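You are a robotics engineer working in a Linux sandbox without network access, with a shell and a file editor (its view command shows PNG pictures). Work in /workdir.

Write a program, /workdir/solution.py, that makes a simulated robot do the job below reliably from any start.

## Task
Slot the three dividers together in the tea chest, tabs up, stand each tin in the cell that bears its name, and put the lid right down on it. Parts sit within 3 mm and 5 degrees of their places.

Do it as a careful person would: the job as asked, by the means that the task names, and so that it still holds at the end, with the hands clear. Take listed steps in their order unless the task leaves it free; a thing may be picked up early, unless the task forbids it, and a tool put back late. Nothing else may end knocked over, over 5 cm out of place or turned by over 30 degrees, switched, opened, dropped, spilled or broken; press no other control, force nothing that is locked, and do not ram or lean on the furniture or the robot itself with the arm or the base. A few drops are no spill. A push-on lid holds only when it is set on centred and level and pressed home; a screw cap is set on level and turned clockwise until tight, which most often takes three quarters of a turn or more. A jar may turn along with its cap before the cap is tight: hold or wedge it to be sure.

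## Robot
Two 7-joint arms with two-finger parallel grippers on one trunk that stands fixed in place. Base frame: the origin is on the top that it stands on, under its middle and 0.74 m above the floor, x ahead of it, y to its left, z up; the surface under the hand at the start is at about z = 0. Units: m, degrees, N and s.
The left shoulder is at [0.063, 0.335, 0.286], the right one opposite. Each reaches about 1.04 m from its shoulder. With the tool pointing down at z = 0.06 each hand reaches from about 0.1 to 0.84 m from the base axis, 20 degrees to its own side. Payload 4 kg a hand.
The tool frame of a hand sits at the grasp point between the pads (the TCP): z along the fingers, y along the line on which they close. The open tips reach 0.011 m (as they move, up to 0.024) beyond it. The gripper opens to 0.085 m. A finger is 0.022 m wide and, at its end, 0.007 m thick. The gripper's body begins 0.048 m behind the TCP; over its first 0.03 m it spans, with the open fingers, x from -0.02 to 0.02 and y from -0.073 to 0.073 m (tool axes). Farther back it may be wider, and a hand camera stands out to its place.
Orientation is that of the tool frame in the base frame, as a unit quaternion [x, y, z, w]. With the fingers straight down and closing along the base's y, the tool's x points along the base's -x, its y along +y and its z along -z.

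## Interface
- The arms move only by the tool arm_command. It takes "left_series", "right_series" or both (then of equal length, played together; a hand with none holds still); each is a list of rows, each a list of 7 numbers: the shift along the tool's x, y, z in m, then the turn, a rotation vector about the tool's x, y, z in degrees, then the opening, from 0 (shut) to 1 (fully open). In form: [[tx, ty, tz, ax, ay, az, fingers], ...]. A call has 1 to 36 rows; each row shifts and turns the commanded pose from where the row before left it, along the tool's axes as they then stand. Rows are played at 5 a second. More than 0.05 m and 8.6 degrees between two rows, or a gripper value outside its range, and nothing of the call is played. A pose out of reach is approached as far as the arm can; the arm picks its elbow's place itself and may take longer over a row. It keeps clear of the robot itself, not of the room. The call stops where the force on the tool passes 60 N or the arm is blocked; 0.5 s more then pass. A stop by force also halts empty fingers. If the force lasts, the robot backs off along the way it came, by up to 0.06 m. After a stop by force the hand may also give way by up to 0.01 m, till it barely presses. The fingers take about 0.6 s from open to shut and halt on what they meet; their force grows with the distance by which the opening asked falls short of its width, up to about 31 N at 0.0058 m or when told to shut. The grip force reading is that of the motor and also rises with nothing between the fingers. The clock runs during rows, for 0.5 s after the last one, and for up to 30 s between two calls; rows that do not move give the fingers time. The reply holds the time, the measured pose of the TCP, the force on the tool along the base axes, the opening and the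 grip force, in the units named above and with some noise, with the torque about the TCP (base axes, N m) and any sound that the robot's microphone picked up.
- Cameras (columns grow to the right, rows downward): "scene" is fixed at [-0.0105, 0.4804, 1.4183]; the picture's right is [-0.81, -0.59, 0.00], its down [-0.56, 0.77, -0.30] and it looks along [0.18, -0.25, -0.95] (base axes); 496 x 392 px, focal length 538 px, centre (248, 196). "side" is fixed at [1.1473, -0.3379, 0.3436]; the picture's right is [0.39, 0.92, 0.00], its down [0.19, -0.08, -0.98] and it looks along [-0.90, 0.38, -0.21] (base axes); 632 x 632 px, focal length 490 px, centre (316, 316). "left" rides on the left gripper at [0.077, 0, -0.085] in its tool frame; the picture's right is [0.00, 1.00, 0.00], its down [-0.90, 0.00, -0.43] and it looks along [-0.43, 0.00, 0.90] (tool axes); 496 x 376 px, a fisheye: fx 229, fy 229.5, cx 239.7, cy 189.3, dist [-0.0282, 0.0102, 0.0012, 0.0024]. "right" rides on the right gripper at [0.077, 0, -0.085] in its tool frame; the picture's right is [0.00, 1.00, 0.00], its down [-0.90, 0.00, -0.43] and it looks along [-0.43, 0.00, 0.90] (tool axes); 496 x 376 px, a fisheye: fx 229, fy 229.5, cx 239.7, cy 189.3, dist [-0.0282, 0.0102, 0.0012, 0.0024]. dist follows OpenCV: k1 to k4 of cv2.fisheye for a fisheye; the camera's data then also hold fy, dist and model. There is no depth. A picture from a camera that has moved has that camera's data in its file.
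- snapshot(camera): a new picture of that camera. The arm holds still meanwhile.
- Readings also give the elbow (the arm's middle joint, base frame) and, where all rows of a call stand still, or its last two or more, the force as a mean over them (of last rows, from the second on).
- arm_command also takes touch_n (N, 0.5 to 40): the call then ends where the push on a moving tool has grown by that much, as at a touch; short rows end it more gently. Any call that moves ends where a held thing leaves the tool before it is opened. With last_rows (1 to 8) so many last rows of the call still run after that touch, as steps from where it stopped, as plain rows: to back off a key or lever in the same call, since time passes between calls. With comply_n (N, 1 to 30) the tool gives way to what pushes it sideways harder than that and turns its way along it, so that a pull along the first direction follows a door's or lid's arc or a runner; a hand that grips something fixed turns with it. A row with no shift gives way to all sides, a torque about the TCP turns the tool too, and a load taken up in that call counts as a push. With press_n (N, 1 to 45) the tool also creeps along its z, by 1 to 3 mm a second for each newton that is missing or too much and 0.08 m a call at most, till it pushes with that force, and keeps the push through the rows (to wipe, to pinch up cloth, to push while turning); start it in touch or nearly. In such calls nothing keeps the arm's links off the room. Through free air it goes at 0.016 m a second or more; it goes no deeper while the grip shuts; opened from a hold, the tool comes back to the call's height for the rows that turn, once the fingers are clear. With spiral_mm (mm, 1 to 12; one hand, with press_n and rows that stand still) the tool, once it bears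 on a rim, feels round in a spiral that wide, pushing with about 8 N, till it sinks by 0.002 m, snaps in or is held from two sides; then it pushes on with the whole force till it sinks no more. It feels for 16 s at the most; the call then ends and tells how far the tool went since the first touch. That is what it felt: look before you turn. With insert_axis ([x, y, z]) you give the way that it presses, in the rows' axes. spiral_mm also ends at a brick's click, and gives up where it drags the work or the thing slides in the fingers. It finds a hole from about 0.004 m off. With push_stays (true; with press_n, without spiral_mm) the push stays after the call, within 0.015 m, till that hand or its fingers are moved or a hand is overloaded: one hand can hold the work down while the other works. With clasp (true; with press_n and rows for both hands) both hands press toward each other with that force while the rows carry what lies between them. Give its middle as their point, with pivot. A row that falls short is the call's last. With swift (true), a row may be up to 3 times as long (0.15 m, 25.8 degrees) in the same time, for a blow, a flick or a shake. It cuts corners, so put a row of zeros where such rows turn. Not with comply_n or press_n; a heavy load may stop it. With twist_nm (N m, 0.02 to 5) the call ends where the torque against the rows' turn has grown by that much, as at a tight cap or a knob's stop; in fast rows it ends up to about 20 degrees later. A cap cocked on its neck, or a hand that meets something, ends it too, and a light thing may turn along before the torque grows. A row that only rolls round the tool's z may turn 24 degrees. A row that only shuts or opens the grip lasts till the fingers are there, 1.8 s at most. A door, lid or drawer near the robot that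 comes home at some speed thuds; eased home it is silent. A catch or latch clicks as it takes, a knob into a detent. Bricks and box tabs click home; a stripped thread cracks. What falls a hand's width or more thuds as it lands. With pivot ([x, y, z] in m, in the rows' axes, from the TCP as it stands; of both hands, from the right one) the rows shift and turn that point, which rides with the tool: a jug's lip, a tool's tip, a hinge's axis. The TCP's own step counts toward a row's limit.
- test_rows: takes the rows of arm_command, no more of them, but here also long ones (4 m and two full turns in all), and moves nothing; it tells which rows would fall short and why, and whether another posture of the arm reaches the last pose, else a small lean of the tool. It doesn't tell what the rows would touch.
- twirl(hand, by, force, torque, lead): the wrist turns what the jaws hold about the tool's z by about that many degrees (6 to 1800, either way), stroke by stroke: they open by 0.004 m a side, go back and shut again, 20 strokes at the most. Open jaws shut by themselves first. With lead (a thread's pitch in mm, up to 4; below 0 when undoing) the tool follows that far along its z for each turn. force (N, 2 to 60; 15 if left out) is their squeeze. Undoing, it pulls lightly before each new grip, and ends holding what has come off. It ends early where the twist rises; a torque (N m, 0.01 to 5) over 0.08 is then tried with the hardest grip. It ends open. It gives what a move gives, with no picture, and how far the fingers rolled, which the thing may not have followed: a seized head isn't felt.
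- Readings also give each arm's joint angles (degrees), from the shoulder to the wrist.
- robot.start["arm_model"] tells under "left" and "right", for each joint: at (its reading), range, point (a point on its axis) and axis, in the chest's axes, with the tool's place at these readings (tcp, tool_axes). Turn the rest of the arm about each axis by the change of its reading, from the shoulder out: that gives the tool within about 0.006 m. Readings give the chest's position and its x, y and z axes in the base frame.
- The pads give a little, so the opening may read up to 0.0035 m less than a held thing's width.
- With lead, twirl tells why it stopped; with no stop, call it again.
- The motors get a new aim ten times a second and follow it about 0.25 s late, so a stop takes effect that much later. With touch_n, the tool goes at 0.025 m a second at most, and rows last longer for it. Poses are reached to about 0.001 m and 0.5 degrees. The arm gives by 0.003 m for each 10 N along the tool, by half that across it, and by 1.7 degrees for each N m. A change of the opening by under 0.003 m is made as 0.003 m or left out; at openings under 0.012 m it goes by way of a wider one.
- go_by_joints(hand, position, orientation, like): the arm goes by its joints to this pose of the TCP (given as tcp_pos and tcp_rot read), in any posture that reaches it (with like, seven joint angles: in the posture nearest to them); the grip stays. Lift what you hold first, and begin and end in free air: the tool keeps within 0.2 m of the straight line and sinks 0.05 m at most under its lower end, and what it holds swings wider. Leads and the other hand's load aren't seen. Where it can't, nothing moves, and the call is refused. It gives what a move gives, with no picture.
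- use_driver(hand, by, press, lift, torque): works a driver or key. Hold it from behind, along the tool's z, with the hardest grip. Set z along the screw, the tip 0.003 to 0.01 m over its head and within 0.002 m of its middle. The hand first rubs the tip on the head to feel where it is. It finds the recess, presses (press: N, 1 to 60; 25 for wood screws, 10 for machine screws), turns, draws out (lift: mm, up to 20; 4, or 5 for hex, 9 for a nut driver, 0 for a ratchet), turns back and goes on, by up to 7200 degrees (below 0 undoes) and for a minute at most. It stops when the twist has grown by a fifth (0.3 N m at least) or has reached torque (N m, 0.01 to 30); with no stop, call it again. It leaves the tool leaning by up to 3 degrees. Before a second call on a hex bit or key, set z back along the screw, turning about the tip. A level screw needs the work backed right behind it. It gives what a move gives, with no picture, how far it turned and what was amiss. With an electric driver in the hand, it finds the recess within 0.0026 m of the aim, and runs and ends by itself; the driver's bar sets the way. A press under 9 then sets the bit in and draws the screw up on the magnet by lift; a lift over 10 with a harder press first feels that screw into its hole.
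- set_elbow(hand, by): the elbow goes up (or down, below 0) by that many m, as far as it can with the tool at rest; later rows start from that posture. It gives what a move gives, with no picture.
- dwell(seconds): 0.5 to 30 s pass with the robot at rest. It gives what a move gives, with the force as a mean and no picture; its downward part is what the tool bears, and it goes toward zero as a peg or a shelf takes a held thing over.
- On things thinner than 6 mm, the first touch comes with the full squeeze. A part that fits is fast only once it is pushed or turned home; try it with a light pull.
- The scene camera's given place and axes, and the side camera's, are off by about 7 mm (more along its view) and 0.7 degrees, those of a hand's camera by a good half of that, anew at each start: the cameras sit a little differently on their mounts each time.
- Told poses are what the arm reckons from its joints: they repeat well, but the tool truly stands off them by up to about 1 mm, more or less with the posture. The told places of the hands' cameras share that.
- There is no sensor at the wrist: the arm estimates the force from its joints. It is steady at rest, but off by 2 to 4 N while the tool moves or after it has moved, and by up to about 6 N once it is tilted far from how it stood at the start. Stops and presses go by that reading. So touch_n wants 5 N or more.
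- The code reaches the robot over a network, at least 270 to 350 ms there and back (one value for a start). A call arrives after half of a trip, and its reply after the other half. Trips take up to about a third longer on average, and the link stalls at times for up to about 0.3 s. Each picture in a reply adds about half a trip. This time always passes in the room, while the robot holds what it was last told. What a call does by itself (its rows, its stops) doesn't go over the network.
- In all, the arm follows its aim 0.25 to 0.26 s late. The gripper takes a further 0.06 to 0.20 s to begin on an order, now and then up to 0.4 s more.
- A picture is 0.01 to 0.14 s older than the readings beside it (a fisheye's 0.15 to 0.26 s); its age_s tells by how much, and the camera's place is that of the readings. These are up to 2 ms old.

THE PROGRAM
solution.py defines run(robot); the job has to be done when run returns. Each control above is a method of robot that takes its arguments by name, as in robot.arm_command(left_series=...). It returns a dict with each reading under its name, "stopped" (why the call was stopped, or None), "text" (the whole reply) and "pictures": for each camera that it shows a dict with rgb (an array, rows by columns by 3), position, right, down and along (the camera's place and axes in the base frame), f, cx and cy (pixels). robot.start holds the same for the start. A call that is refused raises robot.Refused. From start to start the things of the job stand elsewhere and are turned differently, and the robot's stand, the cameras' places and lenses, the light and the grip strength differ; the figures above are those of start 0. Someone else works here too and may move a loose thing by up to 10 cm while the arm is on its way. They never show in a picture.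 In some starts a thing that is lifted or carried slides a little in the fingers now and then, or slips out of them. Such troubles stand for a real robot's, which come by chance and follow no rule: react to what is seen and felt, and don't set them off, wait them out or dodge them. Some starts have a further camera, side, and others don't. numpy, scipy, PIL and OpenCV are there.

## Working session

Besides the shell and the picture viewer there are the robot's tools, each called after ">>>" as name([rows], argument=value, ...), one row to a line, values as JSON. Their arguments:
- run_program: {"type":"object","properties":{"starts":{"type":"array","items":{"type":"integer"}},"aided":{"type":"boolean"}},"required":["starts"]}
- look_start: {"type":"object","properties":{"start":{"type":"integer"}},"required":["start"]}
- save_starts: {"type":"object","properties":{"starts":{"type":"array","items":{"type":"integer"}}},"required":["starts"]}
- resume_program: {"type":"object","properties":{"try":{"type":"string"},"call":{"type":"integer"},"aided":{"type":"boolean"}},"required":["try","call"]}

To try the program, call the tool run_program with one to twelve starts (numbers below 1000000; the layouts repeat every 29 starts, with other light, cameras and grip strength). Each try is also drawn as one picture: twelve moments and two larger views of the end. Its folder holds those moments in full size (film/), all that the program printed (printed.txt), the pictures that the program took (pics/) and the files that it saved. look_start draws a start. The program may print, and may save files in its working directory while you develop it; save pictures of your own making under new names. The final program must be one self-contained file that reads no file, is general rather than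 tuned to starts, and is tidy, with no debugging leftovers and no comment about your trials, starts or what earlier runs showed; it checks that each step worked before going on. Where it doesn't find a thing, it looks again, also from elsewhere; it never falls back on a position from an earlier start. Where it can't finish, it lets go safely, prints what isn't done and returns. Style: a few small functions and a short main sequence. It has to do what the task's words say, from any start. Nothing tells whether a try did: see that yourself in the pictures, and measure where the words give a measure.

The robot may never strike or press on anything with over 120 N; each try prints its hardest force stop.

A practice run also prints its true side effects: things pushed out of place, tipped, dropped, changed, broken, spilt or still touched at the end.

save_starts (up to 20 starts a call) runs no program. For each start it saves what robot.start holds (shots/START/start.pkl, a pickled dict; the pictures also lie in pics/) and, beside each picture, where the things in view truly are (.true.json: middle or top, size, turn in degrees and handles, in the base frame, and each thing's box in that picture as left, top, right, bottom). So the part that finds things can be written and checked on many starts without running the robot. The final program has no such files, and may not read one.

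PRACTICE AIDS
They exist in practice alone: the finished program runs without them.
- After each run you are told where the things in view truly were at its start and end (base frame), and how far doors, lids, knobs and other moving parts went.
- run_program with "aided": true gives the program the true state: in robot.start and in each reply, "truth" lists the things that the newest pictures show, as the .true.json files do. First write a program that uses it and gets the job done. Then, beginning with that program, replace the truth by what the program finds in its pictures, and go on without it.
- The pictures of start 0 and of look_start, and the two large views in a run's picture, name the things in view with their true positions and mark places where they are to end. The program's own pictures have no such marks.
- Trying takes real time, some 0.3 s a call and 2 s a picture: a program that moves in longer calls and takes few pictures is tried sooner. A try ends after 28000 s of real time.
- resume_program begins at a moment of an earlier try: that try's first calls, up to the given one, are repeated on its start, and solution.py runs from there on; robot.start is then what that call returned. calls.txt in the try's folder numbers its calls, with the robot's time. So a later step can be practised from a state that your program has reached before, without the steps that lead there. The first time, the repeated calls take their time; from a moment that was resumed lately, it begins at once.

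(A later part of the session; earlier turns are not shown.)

```bash
cd /workdir; ls; ls src dev; wc -l src/*.py; cat src/a_geometry.py src/b_things.py
```

```text
dev
pics
runs
shots
solution.py
src
start0
dev:
after.py
base.py
build.sh
cal13.pkl
crop.py
drop.py
drops.py
env.py
geo.py
lay.png
lg.sh
lib.py
m1.png
m2.png
m_all.py
m_chest.py
meas.py
mont.py
mot.py
mount13.pkl
o.png
o_left.png
o_right.png
plotlay.py
resume.py
see.py
see_loc.py
src_011
t_cand.py
t_col.py
t_find.py
t_fit.py
t_fit2.py
t_fit3.py
t_loc.py
t_loc0.py
t_plan.py
t_rough.py
t_slide.py
t_surv.py
t_top.py
t_track.py
tab.py
x_steps.py
x_tol.py

src:
a_geometry.py
b_things.py
c_sight.py
d_arms.py
e_bench.py
f_job.py
z_debug.py
   90 src/a_geometry.py
  217 src/b_things.py
  342 src/c_sight.py
  301 src/d_arms.py
  150 src/e_bench.py
  213 src/f_job.py
   75 src/z_debug.py
 1388 total
"""Slot the dividers into the tea chest, stand the tins in their cells and put the lid on.

Lengths are in mm and angles in degrees; a pose is a 4 x 4 matrix. Every thing is a few painted
boxes. It is found by its colours and then measured by fitting its edges to a hand's picture.
"""
from collections import namedtuple
from contextlib import suppress
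from copy import copy
from functools import cached_property
from itertools import product

import cv2
import numpy as np
from numpy.linalg import inv, norm
from scipy.spatial.transform import Rotation


class Trouble(Exception):
    """A step did not work."""


class Blocked(Trouble):
    """A hand has no way to get there."""


class Lost(Trouble):
    """A part is not where it should be."""


# ---------------------------------------------------------------- poses

def pose(shift=(0, 0, 0), turn=(0, 0, 0)):
    matrix = np.eye(4)
    matrix[:3, :3] = Rotation.from_rotvec(np.array(turn, float), degrees=True).as_matrix()
    matrix[:3, 3] = shift
    return matrix


def upright(x=0, y=0, z=0, yaw=0):
    return pose((x, y, z), (0, 0, yaw))


def raised(place, by):
    return upright(z=by) @ place


def drawn_back(tool, by):
    return tool @ pose((0, 0, -by))


def levelled(place):
    """The pose set flat on the table."""
    return upright(*place[:2, 3], 0, np.degrees(np.arctan2(place[1, 0], place[0, 0])))


def pointing_down(x, y, z, yaw, lean=0):
    """A tool pose; the camera stands out toward yaw, and the wrist leans that way."""
    return upright(x, y, z, yaw) @ pose(turn=(180, 0, 0)) @ pose(turn=(0, -lean, 0))


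def step(start, end):
    """Shift and turn from one pose to another, in the axes of the first."""
    change = inv(start) @ end
    return np.r_[change[:3, 3], Rotation.from_matrix(change[:3, :3]).as_rotvec(degrees=True)]


def near(start, end, mm, degrees):
    change = step(start, end)
    return norm(change[:3]) <= mm and norm(change[3:]) <= degrees


def carry(place, points):
    """The points as placed by a pose, or by each of several poses."""
    if place.ndim == 3:
        return points @ place[:, :3, :3].transpose(0, 2, 1) + place[:, None, :3, 3]
    return points @ place[:3, :3].T + place[:3, 3]


def unit(vectors):
    return vectors / (norm(vectors, axis=-1, keepdims=True) + 1e-12)


def dot(a, b):
    return (a * b).sum(-1)


def wrap(angle):
    return (angle + 180) % 360 - 180


# ---------------------------------------------------------------- the things

# Linear RGB, as a share of the table's. No edge is measured against the first two.
PAINTS = {
    "vague": (0.1, 0.1, 0.1), "brass": (0.55, 0.36, 0.07), "table": (1, 1, 1),
    "walnut": (0.26, 0.15, 0.10), "oak": (0.44, 0.27, 0.14), "maple": (1.0, 0.8, 0.52),
    "mint": (0.16, 0.36, 0.16), "assam": (0.82, 0.16, 0.13), "earl grey": (0.14, 0.28, 0.62),
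    "lemon": (0.92, 0.66, 0.15), "rooibos": (1.05, 0.42, 0.14), "breakfast": (0.09, 0.09, 0.10),
}
PAINT = {name: number for number, name in enumerate(PAINTS)}
COLOURS = np.array(list(PAINTS.values()))

Grip = namedtuple("Grip", "tool width")  # the tool's pose on a part, and what the fingers close on

TIP = 24                               # how far the fingers reach beyond the TCP at the most
FLOOR, LEDGE, RIM = 10, 46, 54         # heights in the chest: floor, outer wall and lining
GROOVES = (-57.5, 15.5)                # where the two cross dividers stand
CELLS = {"lemon": (-80, 30.5, 34), "rooibos": (-21, 30.5, 62), "breakfast": (59, 30.5, 76),
         "mint": (-80, -30.5, 34), "assam": (-21, -30.5, 62), "earl grey": (59, -30.5, 76)}


def mirrored(boxes):
    """Boxes (x0, x1, y0, y1, z0, z1, paint) and their mirror images in x and y."""
    return list(dict.fromkeys((*sorted((i * b[0], i * b[1])), *sorted((j * b[2], j * b[3])), *b[4:])
                              for b in boxes for i in (1, -1) for j in (1, -1)))


def ring(outer, inner, bottom, top, paint):
    return mirrored([(-outer[0], outer[0], inner[1], outer[1], bottom, top, paint),
                     (inner[0], outer[0], -outer[1], outer[1], bottom, top, paint)])


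def between_slots(half_length, slots):
    ends = [-half_length, *(x + side for x in slots for side in (-3.5, 3.5)), half_length]
    return list(zip(ends[::2], ends[1::2]))


def chest_boxes():
    lining = [(a, b, *y, FLOOR, RIM, "maple") for a, b in between_slots(104, GROOVES)
              for y in ((58.5, 62.5), (-62.5, -58.5))]
    labels = [(x - length / 2 - 2, x + length / 2 + 2, y - 27, y + 27, FLOOR, FLOOR + 0.3, name)
              for name, (x, y, length) in CELLS.items()]
    return ([(-111, 111, -69.5, 69.5, 0, FLOOR, "walnut")] + lining + labels
            + ring((111, 69.5), (104, 62.5), 0, LEDGE, "walnut")
            + mirrored([(100, 104, 3.5, 62.5, FLOOR, RIM, "maple")]))


def divider_boxes(half_length, slots_below, slots_above, tabs, half_tab):
    spans = [(*x, 0, 20, "maple") for x in between_slots(half_length, slots_below)]
    spans += [(*x, 20, 40, "maple") for x in between_slots(half_length, slots_above)]
    for x in tabs:
        flat = half_tab - 6
        spans += [(x - flat, x + flat, 40, 58, "maple"),
                  (x - half_tab, x - flat, 40, 58, "vague"), (x + flat, x + half_tab, 40, 58, "vague")]
    return [(a, b, -2.5, 2.5, *rest) for a, b, *rest in spans]


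def stand_boxes():
    rails = [(-55, 55, y + 3.3, y + 9.8, 6, 22, "oak") for y in (-45, 0, 45)]
    return mirrored([(-55, 55, -65, 65, 0, 6, "oak")] + rails)


def lid_boxes():
    return (ring((111, 69.5), (95, 53.3), 29, 35, "walnut") + ring((111, 69.5), (106, 64.5), 0, 29, "walnut")
            + [(-16, 16, -69.5, 69.5, 29, 35, "walnut"), (-13, 13, -13, 13, 35, 56, "brass")])


def tin_boxes(name):
    half = CELLS[name][2] / 2
    return [(-half, half, -25, 25, 0, 46, name), (-8, 8, -8, 8, 46, 62, "brass")]


def finger_reach(opening):
    return np.sqrt(57 ** 2 - (opening / 2 - 6) ** 2) - 33


def gripper_boxes(opening):
    inner, tip = opening / 2, finger_reach(opening)
    boxes = mirrored([(-11, 11, inner, inner + 8, tip - 38, tip), (-13, 13, inner, inner + 14, tip - 38, tip - 16),
                      (-15, 15, inner, inner + 32, tip - 60, tip - 34), (-20, 20, inner / 2 + 3, 73, -78, tip - 52),
                      (-20, 20, -73, 73, -78, -50), (-42, 42, -42, 42, -200, -85)])
    camera = 55, 105, -25, 25, -120, -68
    return [(*box, "vague") for box in (*boxes, camera)]


class Thing:
    """Boxes at a pose; a thing that rests in or on a holder moves with it."""

    def __init__(self, name, boxes, rounding=0.7, symmetric=True):
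        self.name, self.rounding, self.known_edges = name, rounding, {}
        self.flips = (0, 180) if symmetric else (0,)
        corners = np.array([box[:6] for box in boxes], float)
        self.low, self.high = corners[:, 0::2], corners[:, 1::2]
        self.paint = np.array([PAINT[box[6]] for box in boxes])
        self.holder = self.local = None

    @property
    def pose(self):
        if self.holder is None:
            return self.local
        return None if self.holder.pose is None else self.holder.pose @ self.local

    def put(self, place, holder=None):
        self.holder = holder
        self.local = place if holder is None else inv(holder.pose) @ place

    def edges(self, spacing):
        """Points along the boxes' edges, each with the normals of the two faces that meet there."""
        if spacing not in self.known_edges:
            found, axes = [], np.eye(3)
            for (low, high), axis, i, j in product(zip(self.low, self.high), range(3), (1, -1), (1, -1)):
                middle, half = (low + high) / 2, (high - low) / 2
                count = int(2 * half[axis] / spacing + 0.5)
                first, second = i * axes[axis - 1], j * axes[axis - 2]
                for along in (np.arange(count) * 2 + 1) / max(count, 1) - 1:
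                    found.append((middle + half * (first + second + along * axes[axis]), first, second))
            self.known_edges[spacing] = np.array(found).transpose(1, 0, 2)
        return self.known_edges[spacing]

    def hit(self, origin, rays):
        """Range and paint of the surface that each ray meets first, and whether it faces up."""
        place = inv(self.pose)
        start, slopes = carry(place, origin), 1 / (rays @ place[:3, :3].T + 1e-12)
        reach, paint, top = np.full(len(rays), np.inf), np.full(len(rays), PAINT["table"]), np.ones(len(rays), bool)
        which = np.arange(len(rays))
        for low, high, hull in (self.low.min(0)[None], self.high.max(0)[None], True), (self.low, self.high, False):
            a, b = (low - start) * slopes[which, None], (high - start) * slopes[which, None]
            enter, leave = np.minimum(a, b), np.maximum(a, b).min(2)
            met = np.where((enter.max(2) <= leave) & ((leave if hull else enter.max(2)) > 0), enter.max(2), np.inf)
            rows = np.nonzero(np.isfinite(met.min(1)))[0]
            which, box = which[rows], met[rows].argmin(1)
        reach[which], paint[which], top[which] = met[rows, box], self.paint[box], enter[rows, box].argmax(1) == 2
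        return reach, paint, top

    def gaps(self, points, most):
        """How far each point is from the thing, as far as that is below `most`."""
        own, gaps = carry(inv(self.pose), points), np.full(len(points), float(most))
        close = ((own > self.low.min(0) - most) & (own < self.high.max(0) + most)).all(1)
        own = own[close, None]
        gaps[close] = norm(np.maximum(np.maximum(self.low - own, own - self.high), 0), axis=2).min(1, initial=most)
        return gaps


class Part(Thing):
    """A thing that goes into the chest or onto it.

    home: its pose there. entry: its poses on the way in, from home. grips: those with which it can
    go in. rough_grips: those for picking it up where it has fallen over.
    """

    def __init__(self, name, boxes, home, entry, grips, rough_grips=(), **looks):
        super().__init__(name, boxes, **looks)
        self.home, self.entry, self.grips, self.rough_grips = home, entry, grips, rough_grips
        self.kind, self.lost_at = name.split()[-1], None

    def lose(self, how):
        """From now on the part may lie in any way, somewhere near its last place."""
        self.lost_at = self.pose
        self.put(None)
        return Lost(f"the {self.name} {how}")


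def grips_from_above(spots, height, width, yaws, leans):
    """Grips with the fingers around a spot and their lowest corner at that height."""
    return [Grip(drawn_back(pointing_down(x, 0, height + dot(abs(upright(yaw=lean)[0, :2]), (7, 11)), yaw, lean), TIP - 7), width)
            for x, yaw, lean in product(spots, yaws, leans)]


def grips_around(places, width, depths, leans):
    """Grips that close along the y of a place, with the fingertips that much beyond it."""
    return [Grip(drawn_back(place @ pointing_down(0, 0, 0, yaw, lean), finger_reach(width) - depth), width)
            for place, depth, yaw, lean in product(places, depths, (0, 180), leans)]


def make_divider(name, half_length, layout, home, spots, plain_spots, **looks):
    """A divider goes in with one end low, which slides to its wall before the other end follows."""
    pitch = (0, -np.degrees(2.5 / half_length), 0)
    entry = [pose((1.6, 0, 50), pitch), pose((1.6, 0, 36), pitch), pose((-1, 0, 36), pitch), pose((-0.5, 0, 31))]
    by_edges = [grip for x, height in plain_spots
                for grip in grips_around([pose((x, 0, height / 2), (90, 0, 0))], height, [1.6], (0, 180))]
    by_ends = grips_around([upright(side * (half_length - 18), 0, 20) for side in (1, -1)], 5, [0], range(90, 271, 30))
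    return Part(name + " divider", divider_boxes(half_length, *layout), home, entry,
                grips_from_above(spots, 30, 5, (0, 180), (0, 12, -12)), by_edges + by_ends, **looks)


def knob_grips(height, width):
    return grips_from_above([0], height + 2, width, range(0, 360, 15), (0, 10, -10, 20, -20, 30, -30, 38, -38))


def make_tin(name, x, y, length):
    by_body = [grip for yaw, width in ((0, 50), (90, length))
               for grip in grips_around([upright(z=20, yaw=yaw)], width, (0, -8), range(75, 286, 15))]
    return Part(name + " tin", tin_boxes(name), upright(x, y, FLOOR), [upright(z=66)], knob_grips(46, 16), by_body, rounding=2.5)


def make_parts():
    """The parts in the order in which they go in: slots that open upward have to be there first."""
    across = [upright(x, 0, FLOOR, 90) for x in GROOVES]
    return [make_divider("twin tab", 62, ([], [0], [-30, 30], 15), across[0], (-28, 28), product((30, -30), [58])),
            make_divider("long", 103.5, (GROOVES[:1], GROOVES[1:], [-21], 20), upright(z=FLOOR), [-17], product((35, 60, -75), [40]), symmetric=False),
            make_divider("middle tab", 62, ([0], [], [0], 20), across[1], (-21, 21), product((36, -36), [40])),
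            *(make_tin(name, *cell) for name, cell in CELLS.items()),
            Part("lid", lid_boxes(), upright(z=LEDGE), [upright(z=18)], knob_grips(35, 26))]


def gripper(opening, tool):
    fingers = Thing("gripper", gripper_boxes(opening))
    fingers.put(tool)
    return fingers


def first_hit(things, origin, rays):
    hits = np.array([thing.hit(origin, rays) for thing in things], float)
    reach, paint, top = hits[hits[:, 0].argmin(0), :, np.arange(len(rays))].T
    return reach, paint.astype(int), top > 0
```

```bash
cd /workdir; cat src/c_sight.py
```

```text
# ---------------------------------------------------------------- sight

CAMERA_IN_TOOL = pose((77, 0, -85), (0, -25.41, 0)) @ pose(turn=(0, 0, 90))


def likeness(light, colour):
    """How much each pixel looks like the colour, in any shade."""
    seen, own = np.log(light + 0.02), np.log(np.float32(colour) + 0.02)
    shade = (seen - own).mean(-1)
    off, hue = seen - own - shade[..., None], own - own.mean()
    along = dot(off, unit(hue))
    return np.exp(-0.5 * ((shade / 0.45) ** 2 + (along / (0.08 + 0.3 * norm(hue))) ** 2
                          + (dot(off, off) - along ** 2) / (0.07 + 0.05 * norm(hue)) ** 2))


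class Picture:
    """A picture in linear light with the table white, and the camera that took it."""

    def __init__(self, shot, hand):
        self.told = pose(1000 * np.asarray(shot["position"]))
        self.told[:3, :3] = Rotation.from_matrix(np.transpose([shot["right"], shot["down"], shot["along"]])).as_matrix()
        self.focal = np.array([shot["f"], shot["fy"]])
        self.centre, self.dist = np.array([shot["cx"], shot["cy"]]), shot["dist"]
        light = ((np.asarray(shot["rgb"], np.float32)[..., :3] / 255 + 0.055) / 1.055) ** 2.4
        grey = light.min(2)
        low, high = np.percentile(grey, (70, 90))
        self.light = light / light[(grey >= low) & (grey <= high)].mean(0)
        self.hand, self.tool = hand, self.told @ inv(CAMERA_IN_TOOL)
        self.fingers = [gripper(hand.width, self.tool), gripper(hand.other.width, hand.other.pose)]
        self.loads = [copy(each.load) for each in (hand, hand.other) if each.load]
        for load in self.loads:
            load.put(load.pose)

    @property
    def camera(self):
        return self.told @ self.hand.mount

    def radius(self, angle):
        return angle * np.polyval([*self.dist[::-1], 1], angle ** 2)

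    def project(self, points, camera=None):
        seen = carry(inv(self.camera if camera is None else camera), points)
        angle = np.arctan2(norm(seen[..., :2], axis=-1), seen[..., 2])
        return unit(seen[..., :2]) * self.radius(angle)[..., None] * self.focal + self.centre

    def rays(self, pixels):
        flat, angles = (pixels - self.centre) / self.focal, np.linspace(0, 1.4, 1000)
        angle = np.interp(norm(flat, axis=-1), self.radius(angles), angles)[:, None]
        return np.hstack([unit(flat) * np.sin(angle), np.cos(angle)]) @ self.camera[:3, :3].T

    def shows(self, pixels):
        inside = ((pixels > 4) & (pixels < np.array(self.light.shape[1::-1]) - 5)).all(-1)
        return inside & (norm(pixels - self.centre, axis=-1) < 232)

    def clearness(self, points):
        """How well the points show: large, from above and not behind a gripper or its load."""
        eye = self.camera[:3, 3]
        worth = self.shows(self.project(points)) * unit(points - eye)[..., 2] ** 4 * self.focal[0] / norm(points - eye, axis=-1)
        for cover in self.fingers + self.loads:
            worth[worth > 0] *= np.isinf(cover.hit(eye, points[worth > 0] - eye)[0])
        return worth

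    @cached_property
    def paints(self):
        """How likely each coarse pixel is to show each paint; the tins may glare."""
        light = cv2.GaussianBlur(self.light, (3, 3), 0.7)[::2, ::2].reshape(-1, 3)
        alike = np.stack([likeness(light, colour) * (name != "vague") for name, colour in PAINTS.items()], -1)
        for name in CELLS:
            alike[:, PAINT[name]] += 0.4 * likeness(light, np.add(PAINTS[name], 0.22))
        return (alike / (alike[:, PAINT["table"]:].sum(1, keepdims=True) + 0.02)).clip(max=1)

    @cached_property
    def coarse(self):
        """Every other pixel of every other row."""
        return np.stack(np.meshgrid(*(np.arange(0, size, 2) for size in self.light.shape[1::-1])), -1)

    def coarse_index(self, pixels):
        return np.ravel_multi_index(np.round(pixels / 2).astype(int).T[::-1], self.coarse.shape[:2], mode="clip")

    @cached_property
    def detail(self):
        """The picture's fine contrast, which does not depend on the lighting."""
        grey = np.log(self.light.mean(2) + 0.02)
        return np.tanh((cv2.GaussianBlur(grey, None, 1) - cv2.GaussianBlur(grey, None, 2.5)) / 0.08)

    def sample(self, pixels):
        flat = pixels.reshape(len(pixels), -1, 2).astype(np.float32)
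        return cv2.remap(self.light, flat, None, cv2.INTER_CUBIC).clip(0).reshape(*pixels.shape[:-1], 3)


def outline(picture, group, others, spacing=4):
    """Where the group's edges should show: points, the way across them and the change of colour."""
    eye, points, lines = picture.camera[:3, 3], [], []
    for thing in group:
        corner, first, second = thing.edges(spacing)
        line = np.cross(first, second)
        across = unit(np.cross(line, corner - carry(inv(thing.pose), eye)))
        across *= np.sign(dot(across, first + second))[:, None]
        against_background = dot(across, first) * dot(across, second) > 0
        bulge = np.where(against_background[:, None], across, unit(first + second))
        rounding = thing.rounding * (abs(corner[:, 2:] - FLOOR) > 0.5)
        points.append(carry(thing.pose, corner + rounding * (bulge - first - second)))
        lines.append(carry(thing.pose, corner + line) - carry(thing.pose, corner))
        points[-1] = np.stack([points[-1], carry(thing.pose, corner)])
    (points, corners), lines = np.hstack(points), np.vstack(lines)
    pixels, distance = picture.project(corners), norm(corners - eye, axis=1)
    tangent = picture.project(corners + lines) - pixels
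    everything = group + others + picture.fingers
    keep = picture.shows(pixels) & (norm(tangent, axis=1) * distance > 0.3 * picture.focal[0])
    keep[keep] = first_hit(everything, eye, unit(corners[keep] - eye))[0] > distance[keep] - 0.5
    points, pixels, normal = points[keep], pixels[keep], unit(tangent[keep])[:, ::-1] * (1, -1)
    beside = pixels + np.array([-2.5, -0.3, 0.3, 2.5])[:, None, None] * normal
    _, paint, top = first_hit(everything, eye, picture.rays(beside.reshape(-1, 2)))
    shade = np.where(top, 1, 0.5) if group[0].pose[2, 2] > 0.99 else np.ones(len(top))
    tone = np.sqrt(COLOURS[paint] * np.where(paint >= PAINT["mint"], 0.75, shade)[:, None]).reshape(4, -1, 3)
    change = tone[2] - tone[1]
    keep = ((paint.reshape(4, -1) >= PAINT["table"]).all(0) & (norm(change, axis=1) > 0.15)
            & (tone[0] == tone[1]).all(1) & (tone[2] == tone[3]).all(1))
    return points[keep], normal[keep], unit(change[keep])


def find_edges(picture, points, normal, change, reach):
    """The edge of the right colours within reach of each point: its pixel, and whether there is one."""
    offsets = np.arange(-reach - 1.25, reach + 1.3, 0.25)
    pixels, tangent = picture.project(points), normal[:, ::-1] * (1, -1)
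    light = picture.sample(pixels[:, None, None] + offsets[:, None, None] * normal[:, None, None]
                           + np.arange(-2, 3)[:, None] * tangent[:, None, None]).mean(2)
    rise, offsets = light[:, 8:] - light[:, :-8], offsets[4:-4]
    tone = np.sqrt((light[:, 8:] + light[:, :-8]).mean(1, keepdims=True) / 2 + 0.01)
    slope = dot(rise / tone, change[:, None])
    before, peak, after = slope[:, :-2], slope[:, 1:-1], slope[:, 2:]
    merit = (peak >= before) * (peak > after) * (peak > 0.07) * np.sqrt(abs(peak)) / (1 + (offsets[1:-1] / reach) ** 2)
    best = np.arange(len(points)), merit.argmax(1)
    before, peak, after = before[best], peak[best], after[best]
    offset = offsets[1:-1][best[1]] + 0.125 * (before - after) / np.minimum(before - 2 * peak + after, -1e-9)
    return pixels + offset[:, None] * normal, merit[best] > 0


def fit(pictures, group, others, give, about=None, calibrate=False, reaches=(5, 3, 2)):
    """Move group[0] onto the edges seen, by about `give` (mm, degrees) in the axes of `about`.

    With calibrate the camera's place on the hand is found too. Returns the share of edges that match.
    """
    thing, hand = group[0], pictures[0].hand
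    first, mount = thing.pose, hand.mount
    about = first if about is None else about
    give = np.r_[give, [5, 5, 5, 0.6, 0.6, 0.6] if calibrate else np.zeros(6)]
    free, change = np.nonzero(give)[0], np.zeros(12)

    def moved(change):
        return about @ pose(change[:3], change[3:6]) @ inv(about)

    def misses(change):
        shifted, fix = moved(change), pose(change[6:9], change[9:])
        return np.concatenate([dot(picture.project(carry(shifted, points), camera @ fix) - pixels, normal)
                               for picture, camera, points, pixels, normal in matches])

    cameras = [picture.camera for picture in pictures]
    for reach in reaches:
        matches, expected = [], 0
        for picture, camera in zip(pictures, cameras):
            points, normal, colours = outline(picture, group, others)
            expected += len(points)
            if len(points):
                pixels, seen = find_edges(picture, points, normal, colours, reach)
                matches.append((picture, camera, carry(inv(moved(change)), points[seen]), pixels[seen], normal[seen]))
        if expected < 20:
            return 0.0
        for _ in range(6):
            miss = misses(change)
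            slopes = np.transpose([(misses(change + 0.01 * np.eye(12)[i]) - miss) / 0.01 for i in free])
            weighted = slopes.T / (0.4 ** 2 * (1 + (4 * miss / reach) ** 2))
            change[free] -= np.linalg.solve(weighted @ slopes + np.diag(give[free] ** -2.0),
                                            weighted @ miss + change[free] / give[free] ** 2)
        thing.put(moved(change) @ first, thing.holder)
        if calibrate:
            hand.mount = mount @ pose(change[6:9], change[9:])
    return (abs(misses(change)) < 0.8).sum() / expected


def search(picture, group, others, span, turns, about=None):
    """Move group[0] to where its edges show best: by up to span and one of the turns, in the plane of `about`."""
    thing, first = group[0], group[0].pose
    about = first if about is None else about
    steps = np.arange(-span, span + 1, 2.5)
    shifts = np.array(list(product(steps, steps))) @ about[:3, :2].T
    best = -np.inf, first
    for turn in turns:
        thing.put(about @ upright(yaw=turn) @ inv(about) @ first, thing.holder)
        points, normal, change = outline(picture, group, others, spacing=thing.high.max() / 10)
        if len(points) > 10:
            pixels = picture.project(points + shifts[:, None])
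            rise = np.sqrt(picture.sample(pixels + 2.5 * normal)) - np.sqrt(picture.sample(pixels - 2.5 * normal))
            score = (np.clip(dot(rise, change) / 0.3, -0.3, 1) * picture.shows(pixels)).sum(1) / (len(points) + 10)
            score -= 0.03 * (norm(shifts, axis=1) / (span + 1) + abs(turn) / (max(turns) + 1))
            if score.max() > best[0]:
                best = score.max(), pose(shifts[score.argmax()]) @ thing.pose
    thing.put(best[1], thing.holder)


def sameness(before, now, part):
    """How much a held part looks as it did before in its hand's picture: near 1 unless it has slid."""
    eye, rays = now.camera[:3, 3], now.rays(now.coarse.reshape(-1, 2))
    seen = (part.hit(eye, rays)[0] < first_hit(now.fingers, eye, rays)[0]).reshape(now.coarse.shape[:2])
    inner = cv2.erode(np.uint8(seen & now.shows(now.coarse)), np.ones((3, 3))) > 0
    return unit(before.detail[::2, ::2][inner]) @ unit(now.detail[::2, ::2][inner])


GRID = 4
TABLE = np.stack(np.meshgrid(np.arange(-60, 720, GRID), np.arange(-780, 780, GRID), [0.0], indexing="ij"), -1)[:, :, 0]


def top_view(pictures):
    """How likely each spot of the table is to show each paint, going by the clearest pictures."""
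    points = TABLE + (0, 0, 25)
    total, weights = np.zeros((*points.shape[:2], len(PAINTS)), np.float32), np.full(points.shape[:2], 1e-6)
    for picture in pictures:
        weight = picture.clearness(points) ** 2
        seen = weight > 0
        total[seen] += weight[seen, None] * picture.paints[picture.coarse_index(picture.project(points[seen]))]
        weights += weight
    return total / np.float32(weights[..., None])


def likely_places(view, group, others, count=4):
    """Poses where the group's colours show in a top view, with table around; the best first, with scores."""
    thing = group[0]
    half = int(norm(thing.high.max(0)[:2]) / GRID) + 12
    steps, size = np.arange(-half, half + 1) * GRID, (2 * half + 1,) * 2
    thing.put(np.eye(4))
    reach, paint, _ = first_hit(group, np.array([0, 0, 1e6]), unit(np.array(list(product(steps, steps, [-1e6])))))
    thing.put(None)
    body, paint = np.uint8(np.isfinite(reach)).reshape(size), paint.reshape(size)
    around = cv2.dilate(body, np.ones((15, 15))) - cv2.dilate(body, np.ones((5, 5)))

    def share(mask, number, yaw):
        mask = cv2.warpAffine(np.float32(mask), cv2.getRotationMatrix2D((half, half), float(yaw), 1), size)
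        return cv2.filter2D(view[..., number], -1, mask, borderType=cv2.BORDER_CONSTANT)

    masks = {p: (paint == p) / (paint == p).sum() - around / around.sum() for p in set(paint[paint > PAINT["table"]])}
    yaws = np.arange(0, 360 // len(thing.flips), 9)
    scores = [np.mean([share(mask, p, yaw) for p, mask in masks.items()], axis=0)
              * share(around / around.sum(), PAINT["table"], yaw).clip(max=0.4) / 0.4 for yaw in yaws]
    score, yaw = np.max(scores, axis=0), yaws[np.argmax(scores, axis=0)]
    for other in others:
        own = carry(inv(other.pose), TABLE)[..., :2]
        score[((own > other.low.min(0)[:2] - 12) & (own < other.high.max(0)[:2] + 12)).all(-1)] = 0
    score[norm(TABLE, axis=-1) < 95] = 0
    places = []
    for _ in range(count):
        spot = np.unravel_index(score.argmax(), score.shape)
        places.append((upright(*TABLE[spot], yaw[spot]), score[spot]))
        score[norm(TABLE - TABLE[spot], axis=-1) < 50] = 0
    return places


class Evidence:
    """What a picture shows that the known things do not explain."""

    def __init__(self, picture, known):
        pixels = picture.coarse.reshape(-1, 2)
        self.picture, self.eye, self.rays = picture, picture.camera[:3, 3], picture.rays(pixels)
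        self.reach, self.paint, _ = first_hit(known + picture.fingers, self.eye, self.rays)
        self.reach[~picture.shows(pixels) | (self.paint < PAINT["table"])] = 0
        alike = picture.paints.astype(np.float32)
        alike[:, PAINT["maple"]] += 0.5 * alike[:, PAINT["oak"]]    # maple in the shade
        fits = np.log(alike + 0.05)
        self.gain = fits - np.take_along_axis(fits, self.paint[:, None], 1)

    def at(self, points, paints):
        """How much better each of the paints at each of the points would explain the picture."""
        index = self.picture.coarse_index(self.picture.project(points))
        return self.gain[:, paints][index] * (norm(points - self.eye, axis=1) < self.reach[index])[:, None]

    def of(self, thing):
        """How much better the thing would explain each pixel that it changes."""
        reach, paint, _ = thing.hit(self.eye, self.rays)
        seen = (reach < self.reach) & (paint != self.paint) & (paint != PAINT["vague"])
        return self.gain[seen, paint[seen]]


def climb(places, score, middle, size, dice):
    """Better each of many poses by random shifts, and turns about a point, that grow ever smaller."""
    scores = score(places)
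    for reach in np.geomspace(15, 0.7, 120):
        steps = dice.normal(0, reach, (len(places), 6)) * (dice.random((len(places), 6)) < 0.4)
        tries = places.copy()
        tries[:, :3, :3] = Rotation.from_rotvec(steps[:, 3:] / size).as_matrix() @ places[:, :3, :3]
        tries[:, :3, 3] += steps[:, :3] + (places - tries)[:, :3, :3] @ middle
        new_scores = score(tries)
        better = new_scores > scores
        places[better], scores[better] = tries[better], new_scores[better]
    return places[np.argsort(-scores)]


def likely_poses(views, part, others, last, cell=3):
    """Poses of any kind in which all views show the part's colours: around its last pose, and straight below it."""
    dice, eyes = np.random.default_rng(0), np.array([view.eye for view in views])
    sizes = np.prod(part.high - part.low, axis=1) ** 0.5 * (part.paint != PAINT["vague"])
    box = dice.choice(len(sizes), 200, p=sizes / sizes.sum())
    points = part.low[box] + 1 + dice.beta(0.6, 0.6, (200, 3)) * (part.high - part.low - 2)[box]
    paints, paint = np.unique(part.paint[box], return_inverse=True)
    shape, origin, middle = np.array([440, 440, 160]) // cell, np.r_[last[:2, 3] - 220, -cell / 2], points.mean(0)
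    cells = origin + cell * np.indices(shape).reshape(3, -1).T
    field = np.stack([view.at(cells, paints) for view in views], -1)
    field[np.any([other.gaps(cells, 1) == 0 for other in others], axis=0)] = -1.5
    field[((cells == cells.min(0)) | (cells == cells.max(0))).any(1)] = -3

    def score(places):
        where = np.round((carry(places, points) - origin) / cell).astype(int)
        areas = abs(unit(eyes - places[:, None, :3, 3]) @ places[:, :3, :3]) @ (1 / np.ptp(points, axis=0))
        return dot(field[np.ravel_multi_index(where.T, shape, mode="clip").T, paint].mean(1), areas)

    hope = np.float64(field[:, np.bincount(paint).argmax()].mean(1)).clip(1e-3) ** 4 / (80 ** 2 + norm(cells - last[:3, 3], axis=1) ** 2)
    around = [upright(*spot, dice.uniform(0, 360)) @ pose(turn=(90 * dice.integers(4), 0, 0))
              @ pose(turn=(0, 90 * dice.integers(4), 0)) @ pose(-middle) for spot in dice.choice(cells, 1500, p=hope / hope.sum())]
    below = [raised(last, -dice.random() * last[2, 3]) for _ in range(100)]
    for starts, count in (around, 10), (below, 2):
        found = []
        for place in climb(np.array(starts), score, middle, points.std(0).max(), dice):
            alike = [near(place @ pose(middle), known @ upright(yaw=flip) @ pose(middle), *limits)
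                     for known in found for flip in part.flips for limits in ((10, 20), (50, 180))]
            if not any(alike[0::2]) and sum(alike[1::2]) < 7 * len(part.flips):
                found.append(place)
                yield place
            if len(found) == count:
                break


def locate(pictures, part, others, last):
    """Find a part that lies in any way near its last pose. Returns how well it shows, and its share of edges."""
    views, guesses = [Evidence(picture, others) for picture in pictures], []
    for place in likely_poses(views, part, others, last):
        part.put(place)
        share = fit(pictures, [part], others, (3, 3, 3, 4, 4, 4), reaches=(7, 5, 3, 2))
        gains = np.concatenate([view.of(part) for view in views])
        guesses.append((gains.sum() * (0.3 + share), gains.sum() / (len(gains) + 100), share, part.pose))
    _, gain, share, place = max(guesses, key=lambda guess: guess[0])
    part.put(place)
    return gain, share
```

```bash
cd /workdir; cat src/d_arms.py
```

```text
# ---------------------------------------------------------------- the arms

UPPER_ARM, FOREARM, WRIST = 420.8, 314.3, 309.5    # the wrist lies that far behind the TCP
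CLEAR = 100                                        # above everything that stands on the table
HOVER = 55                                         # how far from a grip the hand stops to look
# Balls (x, y, z, radius) that cover the hand and its camera, and rods (end, end, radius) that cover the trunk.
BALLS = np.array([(0, 0, -5, 30), (0, 42, -55, 28), (0, -42, -55, 28), (80, 0, -93, 30), (0, 0, -95, 44),
                  *((0, 0, z, 48) for z in (-150, -205, -260, -310))], float)
TRUNK = [((0, 0, 0), (0, 0, 10), 60), ((-110, 0, 105), (45, 0, 105), 36), ((0, 0, 130), (-100, 0, 580), 30)]


def gap_to_rods(points, radii, rods):
    """For each set of balls, its least distance from the rods."""
    starts, ends, thick = (np.array(column, float) for column in zip(*rods))
    offsets, spans = points[..., None, :] - starts, ends - starts
    along = np.clip(dot(offsets, spans) / (dot(spans, spans) + 1e-9), 0, 1)
    return ((norm(offsets - along[..., None] * spans, axis=-1) - thick).min(-1) - radii).min(-1)


def eased(rows):
    """Shares of a way that needs so many rows at full pace, with a gentle start and end."""
    count = int(rows) + 3
    pace = np.minimum(np.minimum(np.arange(count) + 0.5, np.arange(count)[::-1] + 0.5) / 2, 1)
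    return np.cumsum(pace) / pace.sum()


def line(start, goal, pace=30):
    change = step(start, goal)
    return [start @ pose(share * change[:3], share * change[3:])
            for share in eased(max(norm(change[:3]) / pace, norm(change[3:]) / min(pace / 2, 7)))]


class Hand:
    def __init__(self, robot, side):
        self.robot, self.side, self.reading = robot, side, robot.start
        foot = np.multiply(robot.start["arm_model"][side]["point"][0], (1, 1, 0))
        self.shoulder = 1000 * (foot + robot.start["chest position"])
        self.sign = np.sign(self.shoulder[1])
        self.rest = pointing_down(400, 500 * self.sign, 270, 25 * self.sign)
        self.rest_angles = self.posture(self.rest[None])[2][0]
        self.pose, self.opening, self.mount = self.told(), 85, np.eye(4)
        self.other = self.load = self.grip = self.load_picture = self.calibrated = None

    def read(self, name):
        return np.array(self.reading[f"{self.side}_{name}"])

    @property
    def width(self):
        return 1000 * self.read("width")

    @property
    def parked(self):
        return near(self.pose, self.rest, 8, 3)

    def told(self):
        return pose(1000 * self.read("tcp_pos"), Rotation.from_quat(self.read("tcp_rot")).as_rotvec(degrees=True))

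    def posture(self, tools):
        """Elbow, wrist and joint angles for each tool pose, with the elbow on top."""
        def corner(a, b, opposite):
            return np.arccos(np.clip((a * a + b * b - opposite ** 2) / (2 * a * b), -1, 1))

        wrist = tools[:, :3, 3] - WRIST * tools[:, :3, 2]
        (x, y, z), far = (wrist - self.shoulder).T, norm(wrist - self.shoulder, axis=1)
        heading, tilt = np.arctan2(y, x), np.arccos(z / far) - corner(UPPER_ARM, far, FOREARM)
        bend = np.pi - corner(UPPER_ARM, FOREARM, far)
        elbow = self.shoulder + Rotation.from_euler("ZY", np.c_[heading, tilt]).apply([0, 0, UPPER_ARM])
        forearm = Rotation.from_euler("ZY", np.c_[heading, tilt + bend])
        twist, nod, roll = (forearm.inv() * Rotation.from_matrix(tools[:, :3, :3])).as_euler("ZYZ").T
        angles = np.c_[-self.sign * heading, tilt, 0 * tilt, bend, self.sign * twist, nod, self.sign * (roll - np.pi)]
        return elbow, wrist, wrap(np.degrees(angles))

    def rods(self):
        """Rods that cover this arm as it stands, with its load; the first is its pillar."""
        elbow, balls = 1000 * self.read("elbow"), carry(self.pose, BALLS[:, :3])
        rods = [(self.shoulder * (1, 1, 0), self.shoulder, 48), (self.shoulder, elbow, 55), (elbow, balls[-1], 50),
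                *zip(balls, balls, BALLS[:, 3])]
        if self.load:
            ends = np.array([(side * (self.load.high.max() - 20), 0, 25) for side in (1, -1)])
            rods.append((*carry(self.load.pose, ends), 25))
        return rods

    def room(self, tools, load=None):
        """How much room each tool pose leaves the joints, the arm and a load (points): 0 is none, 1 is plenty."""
        elbow, wrist, angles = self.posture(tools)
        far, balls = norm(wrist - self.shoulder, axis=1), carry(tools, BALLS[:, :3])
        links = np.stack([self.shoulder + share * (elbow - self.shoulder) for share in (0.5, 0.75, 1)]
                         + [elbow + share * (wrist - elbow) for share in (0.33, 0.66)], 1)
        beside = TRUNK + self.other.rods()
        around = beside + self.rods()[:1]
        rooms = [(far - 243) / 25, (734 - far) / 40, (115 - abs(angles[:, 4])) / 30, (angles[:, 5] - 8) / 10,
                 (115 - angles[:, 5]) / 10, (172 - abs(angles[:, 6])) / 40, (wrist[:, 0] + 100) / 50,
                 (gap_to_rods(balls, BALLS[:, 3], around) - 5) / 35, (gap_to_rods(links, 50, beside) - 10) / 60,
                 (gap_to_rods(balls, BALLS[:, 3], self.other.rods()[1:]) - 20) / 50,
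                 ((balls[:, 3:, 2] - BALLS[3:, 3]).min(1) - 50) / (CLEAR - 50)]
        if load is not None:
            rooms.append(gap_to_rods(carry(tools, load), 0, around) / 20)
        return np.min(rooms, axis=0).clip(max=1)

    def polar(self, tool):
        """A tool pose as the wrist's range and heading, the TCP's height, and the hand's yaw from there and tilt."""
        x, y, _ = tool[:3, 3] - WRIST * tool[:3, 2] - self.shoulder
        heading, yaw = np.degrees(np.arctan2([y, tool[0, 1]], [x, -tool[1, 1]]))
        return np.r_[np.hypot(x, y), heading, tool[2, 3], wrap(yaw - heading), step(pointing_down(0, 0, 0, yaw), tool)[3:]]

    def arc(self, start, goal, bulge, shares):
        """Tool poses on a swing about the shoulder, on which the wrist never winds up."""
        tools, first, last = [], self.polar(start), self.polar(goal)
        for share in shares:
            far, heading, height, yaw, *tilt = first + share * (last - first)
            tool = pointing_down(0, 0, height, heading + yaw) @ pose(turn=tilt)
            outward = upright(yaw=heading)[:2, 0] * (far + bulge * np.sin(np.pi * share))
            tool[:2, 3] = self.shoulder[:2] + outward + WRIST * tool[:2, 2]
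            tools.append(tool)
        return np.array(tools)

    def way(self, start, goal, load=None):
        """The room on the best way over everything from start to goal, and its (start, goal, bulge)."""
        points = np.array([(0, 0, TIP + 6)]) if load is None else load
        ends = [raised(end, max(0, CLEAR - carry(end, points)[:, 2].min())) for end in (start, goal)]
        best = -np.inf, None
        for bulge in (0, 60, -60, 130, 200):
            rooms = self.room(self.arc(*ends, bulge, np.linspace(0, 1, 17)), load)
            room = rooms[1:-1].min()
            if room > best[0]:
                best = room, (*ends, bulge)
            if room >= rooms[[0, -1]].min():
                break
        return best

    def follow(self, tools, **options):
        """Play rows through the poses. Returns whether the last one was reached."""
        for first in range(0, len(tools), 36):
            batch, before = [self.pose, *tools[first:first + 36]], self.told()
            rows = [[*map(float, step(a, b) / (1000, 1000, 1000, 1, 1, 1)), self.opening / 85]
                    for a, b in zip(batch, batch[1:])]
            self.reading = self.other.reading = self.robot.arm_command(**{self.side + "_series": rows}, **options)
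            reached = self.pose @ inv(before) @ self.told()
            arrived = not self.reading["stopped"] and near(reached, batch[-1], 6, 2.5)
            self.pose = batch[-1] if arrived else reached
            self.check_load()
            self.other.check_load()
            if not arrived:
                return False
        return True

    def check_load(self):
        if self.load and self.width < self.grip.width / 2:
            part, self.load = self.load, None
            raise part.lose("slipped out of the fingers")

    def move(self, goal, pace=30, **options):
        return self.follow(line(self.pose, goal, pace) + [goal], **options)

    def lift(self, by):
        return self.move(raised(self.pose, by), pace=12)

    def set_opening(self, opening):
        self.opening = opening
        self.follow([self.pose] * 2)

    def grasp(self, place, grip):
        """Close in along the fingers and grip a part that lies at the place; where that fails, draw back."""
        tool, opening = place @ grip.tool, self.opening
        if self.move(drawn_back(tool, 35)) and self.move(tool, pace=4, touch_n=8):
            self.set_opening(0)
            if abs(self.width - grip.width) < 4:
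                return True
            self.set_opening(opening)
        self.move(drawn_back(self.pose, HOVER), pace=12)
        return False

    def hold(self, part, grip):
        self.load, self.grip = part, grip
        part.put(part.pose, self)

    def let_go(self):
        self.load = None
        self.set_opening(min(85, self.grip.width + 9))

    def load_points(self):
        return None if self.load is None else carry(self.load.local, self.load.edges(25)[0])

    def travel(self, goal):
        """Go up, over everything and down to the goal."""
        room, (start, end, bulge) = self.way(self.pose, goal, self.load_points())
        trial = self.arc(start, end, bulge, np.linspace(0, 1, 21))
        steps = np.array([step(a, b) for a, b in zip(trial, trial[1:])])
        rows = 20 * max(norm(steps[:, :3], axis=1).max() / 40, norm(steps[:, 3:], axis=1).max() / 7.5)
        tools = [] if near(self.pose, start, 0.1, 1) else line(self.pose, start, 15)
        tools += list(self.arc(start, end, bulge, eased(rows)))
        tools += [] if near(end, goal, 0.1, 1) else line(end, goal, 15)
        if room < -0.2 or not self.follow(tools + [goal]):
            raise Blocked(f"the {self.side} hand did not get through")

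    def reset(self):
        """Go by the joints to the resting pose, in the posture from which all ways are planned."""
        self.reading = self.robot.go_by_joints(
            hand=self.side, position=(self.rest[:3, 3] / 1000).tolist(), like=self.rest_angles.tolist(),
            orientation=Rotation.from_matrix(self.rest[:3, :3]).as_quat().tolist())
        self.pose = self.told()
        self.check_load()

    def park(self):
        if not self.parked:
            try:
                self.travel(self.rest)
            except Blocked:
                self.lift(max(0, 200 - self.pose[2, 3]))
        if not self.parked or abs(self.read("joint angles") - self.rest_angles).max() > 40:
            self.reset()
        if not self.load and self.opening < 85:
            self.set_opening(85)

    def look(self):
        picture = Picture(self.robot.snapshot(camera=self.side)["pictures"][self.side], self)
        self.pose = picture.tool
        return picture


def best_option(options, hopes, merit):
    """The option of the greatest merit; hopes are upper bounds of the merits, which have to be above 0."""
    best, most = None, 0
    for i in np.argsort(-np.asarray(hopes), kind="stable"):
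        if hopes[i] <= most + 0.01:
            break
        value = min(hopes[i], merit(*options[i]))
        if value > most:
            best, most = options[i], value
    if best is None:
        raise Blocked("there is no room for the hands")
    return best


def hand_gap(tool, opening, things):
    """Least distance of a hand from the things; none where it would be in the table."""
    points = carry(tool, gripper(min(85, opening), tool).edges(6)[0])
    return min(30 * (points[:, 2].min() > -1), *(thing.gaps(points, 30).min() for thing in things))


def choose_grip(hands, part, grips, goals, others):
    """The hand and the grip with the most room for taking the part to one of the goals; upright hands are preferred."""
    options, hopes, tools = [], [], np.array([grip.tool for grip in grips]).reshape(-1, 4, 4)
    ease = 1 - np.degrees(np.arccos(-(part.pose @ tools)[:, 2, 2].clip(-1, 1))) / 100
    for hand, goal in product(hands, goals if grips else []):
        rooms = [hand.room(raised(place @ tools, up)) for place in (part.pose, goal) for up in (0, CLEAR)]
        options += [(hand, grip, goal, share) for grip, share in zip(grips, ease)]
        hopes += list(np.min(rooms, axis=0) * ease * (ease > 0.35))

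    def merit(hand, grip, goal, share):
        start, end, load = part.pose @ grip.tool, goal @ grip.tool, carry(inv(grip.tool), part.edges(25)[0])
        gap = min(hand_gap(start, grip.width + 16, others + [part]), hand_gap(end, grip.width + 8, others),
                  hand_gap(drawn_back(start, HOVER), grip.width + 16, others + [part]))
        if gap < 0.5:
            return 0
        return share * min((gap - 0.5) / 4, hand.way(hand.pose, drawn_back(start, HOVER))[0], hand.way(start, end, load)[0])

    return best_option(options, hopes, merit)[:2]


def choose_meeting(giver, goals, others):
    """Where a hand holds its part out, and the grip by which the other hand takes it from there to one of the goals."""
    part, taker, load = giver.load, giver.other, giver.load_points()
    places = np.array([upright(x, y, z, bearing) @ pose(turn=(0, lean, 0)) @ pointing_down(0, 0, 0, turn)
                       for x, y, z, bearing, lean, turn in product((480, 400), (40 * giver.sign, -40 * giver.sign), [230], 90 * giver.sign + np.arange(-40, 41, 20),
                                                                   (15, 30, 45, 60, 70), range(0, 360, 20))])
    rooms, options, hopes = giver.room(places, load), [], []
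    places, rooms = places[rooms > 0.2], rooms[rooms > 0.2]
    for grip in part.grips:
        tools = places @ part.local @ grip.tool
        apart = giver.sign * (drawn_back(places, WRIST) - drawn_back(tools, WRIST))[:, 1, 3]
        hope = np.min([rooms, taker.room(tools), (apart - 250) / 120, (0.1 - tools[:, 2, 2]) / 0.7], axis=0)
        options.append((places[hope.argmax()], grip))
        hopes.append(min(hope.max(), taker.room(np.array(goals) @ grip.tool).max()))

    def merit(place, grip):
        tool, stand_off = part.pose @ grip.tool, drawn_back(place @ part.local @ grip.tool, 2 * HOVER)
        return min((hand_gap(tool, grip.width + 24, [gripper(giver.width + 9, giver.pose)]) - 2) / 12,
                   max(hand_gap(goal @ grip.tool, grip.width + 8, others) - 0.5 for goal in goals) / 4,
                   giver.way(giver.pose, place, load)[0], taker.way(taker.pose, stand_off)[0])

    return best_option(options, hopes, merit)


def eye_at(target, bearing, slope, distance):
    return carry(upright(*target, bearing) @ pose(turn=(0, -slope, 0)), np.array([distance, 0, 0]))


def choose_view(hand, target, views, distance):
    """A tool pose from which the hand sees the target; views maps (bearing, slope) to their worth."""
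    options = []
    for ((bearing, slope), worth), turn, lean in product(views.items(), range(0, 360, 20), (0, 15, 30)):
        tool = upright(yaw=bearing) @ pose(turn=(0, lean, 0)) @ pointing_down(0, 0, 0, turn)
        tool[:3, 3] = eye_at(target, bearing, slope, distance) - carry(tool, CAMERA_IN_TOOL[:3, 3])
        sight = unit(carry(inv(tool @ CAMERA_IN_TOOL), target))
        if -0.42 < sight[1] < -0.05 and sight[2] > 0.8 and tool[2, 3] > CLEAR + TIP:
            options.append((tool, worth * sight[2]))
    tools, worths = map(np.array, zip(*options))
    return best_option(options, hand.room(tools) * worths, lambda tool, worth: worth * hand.way(hand.pose, tool)[0])[0]
```

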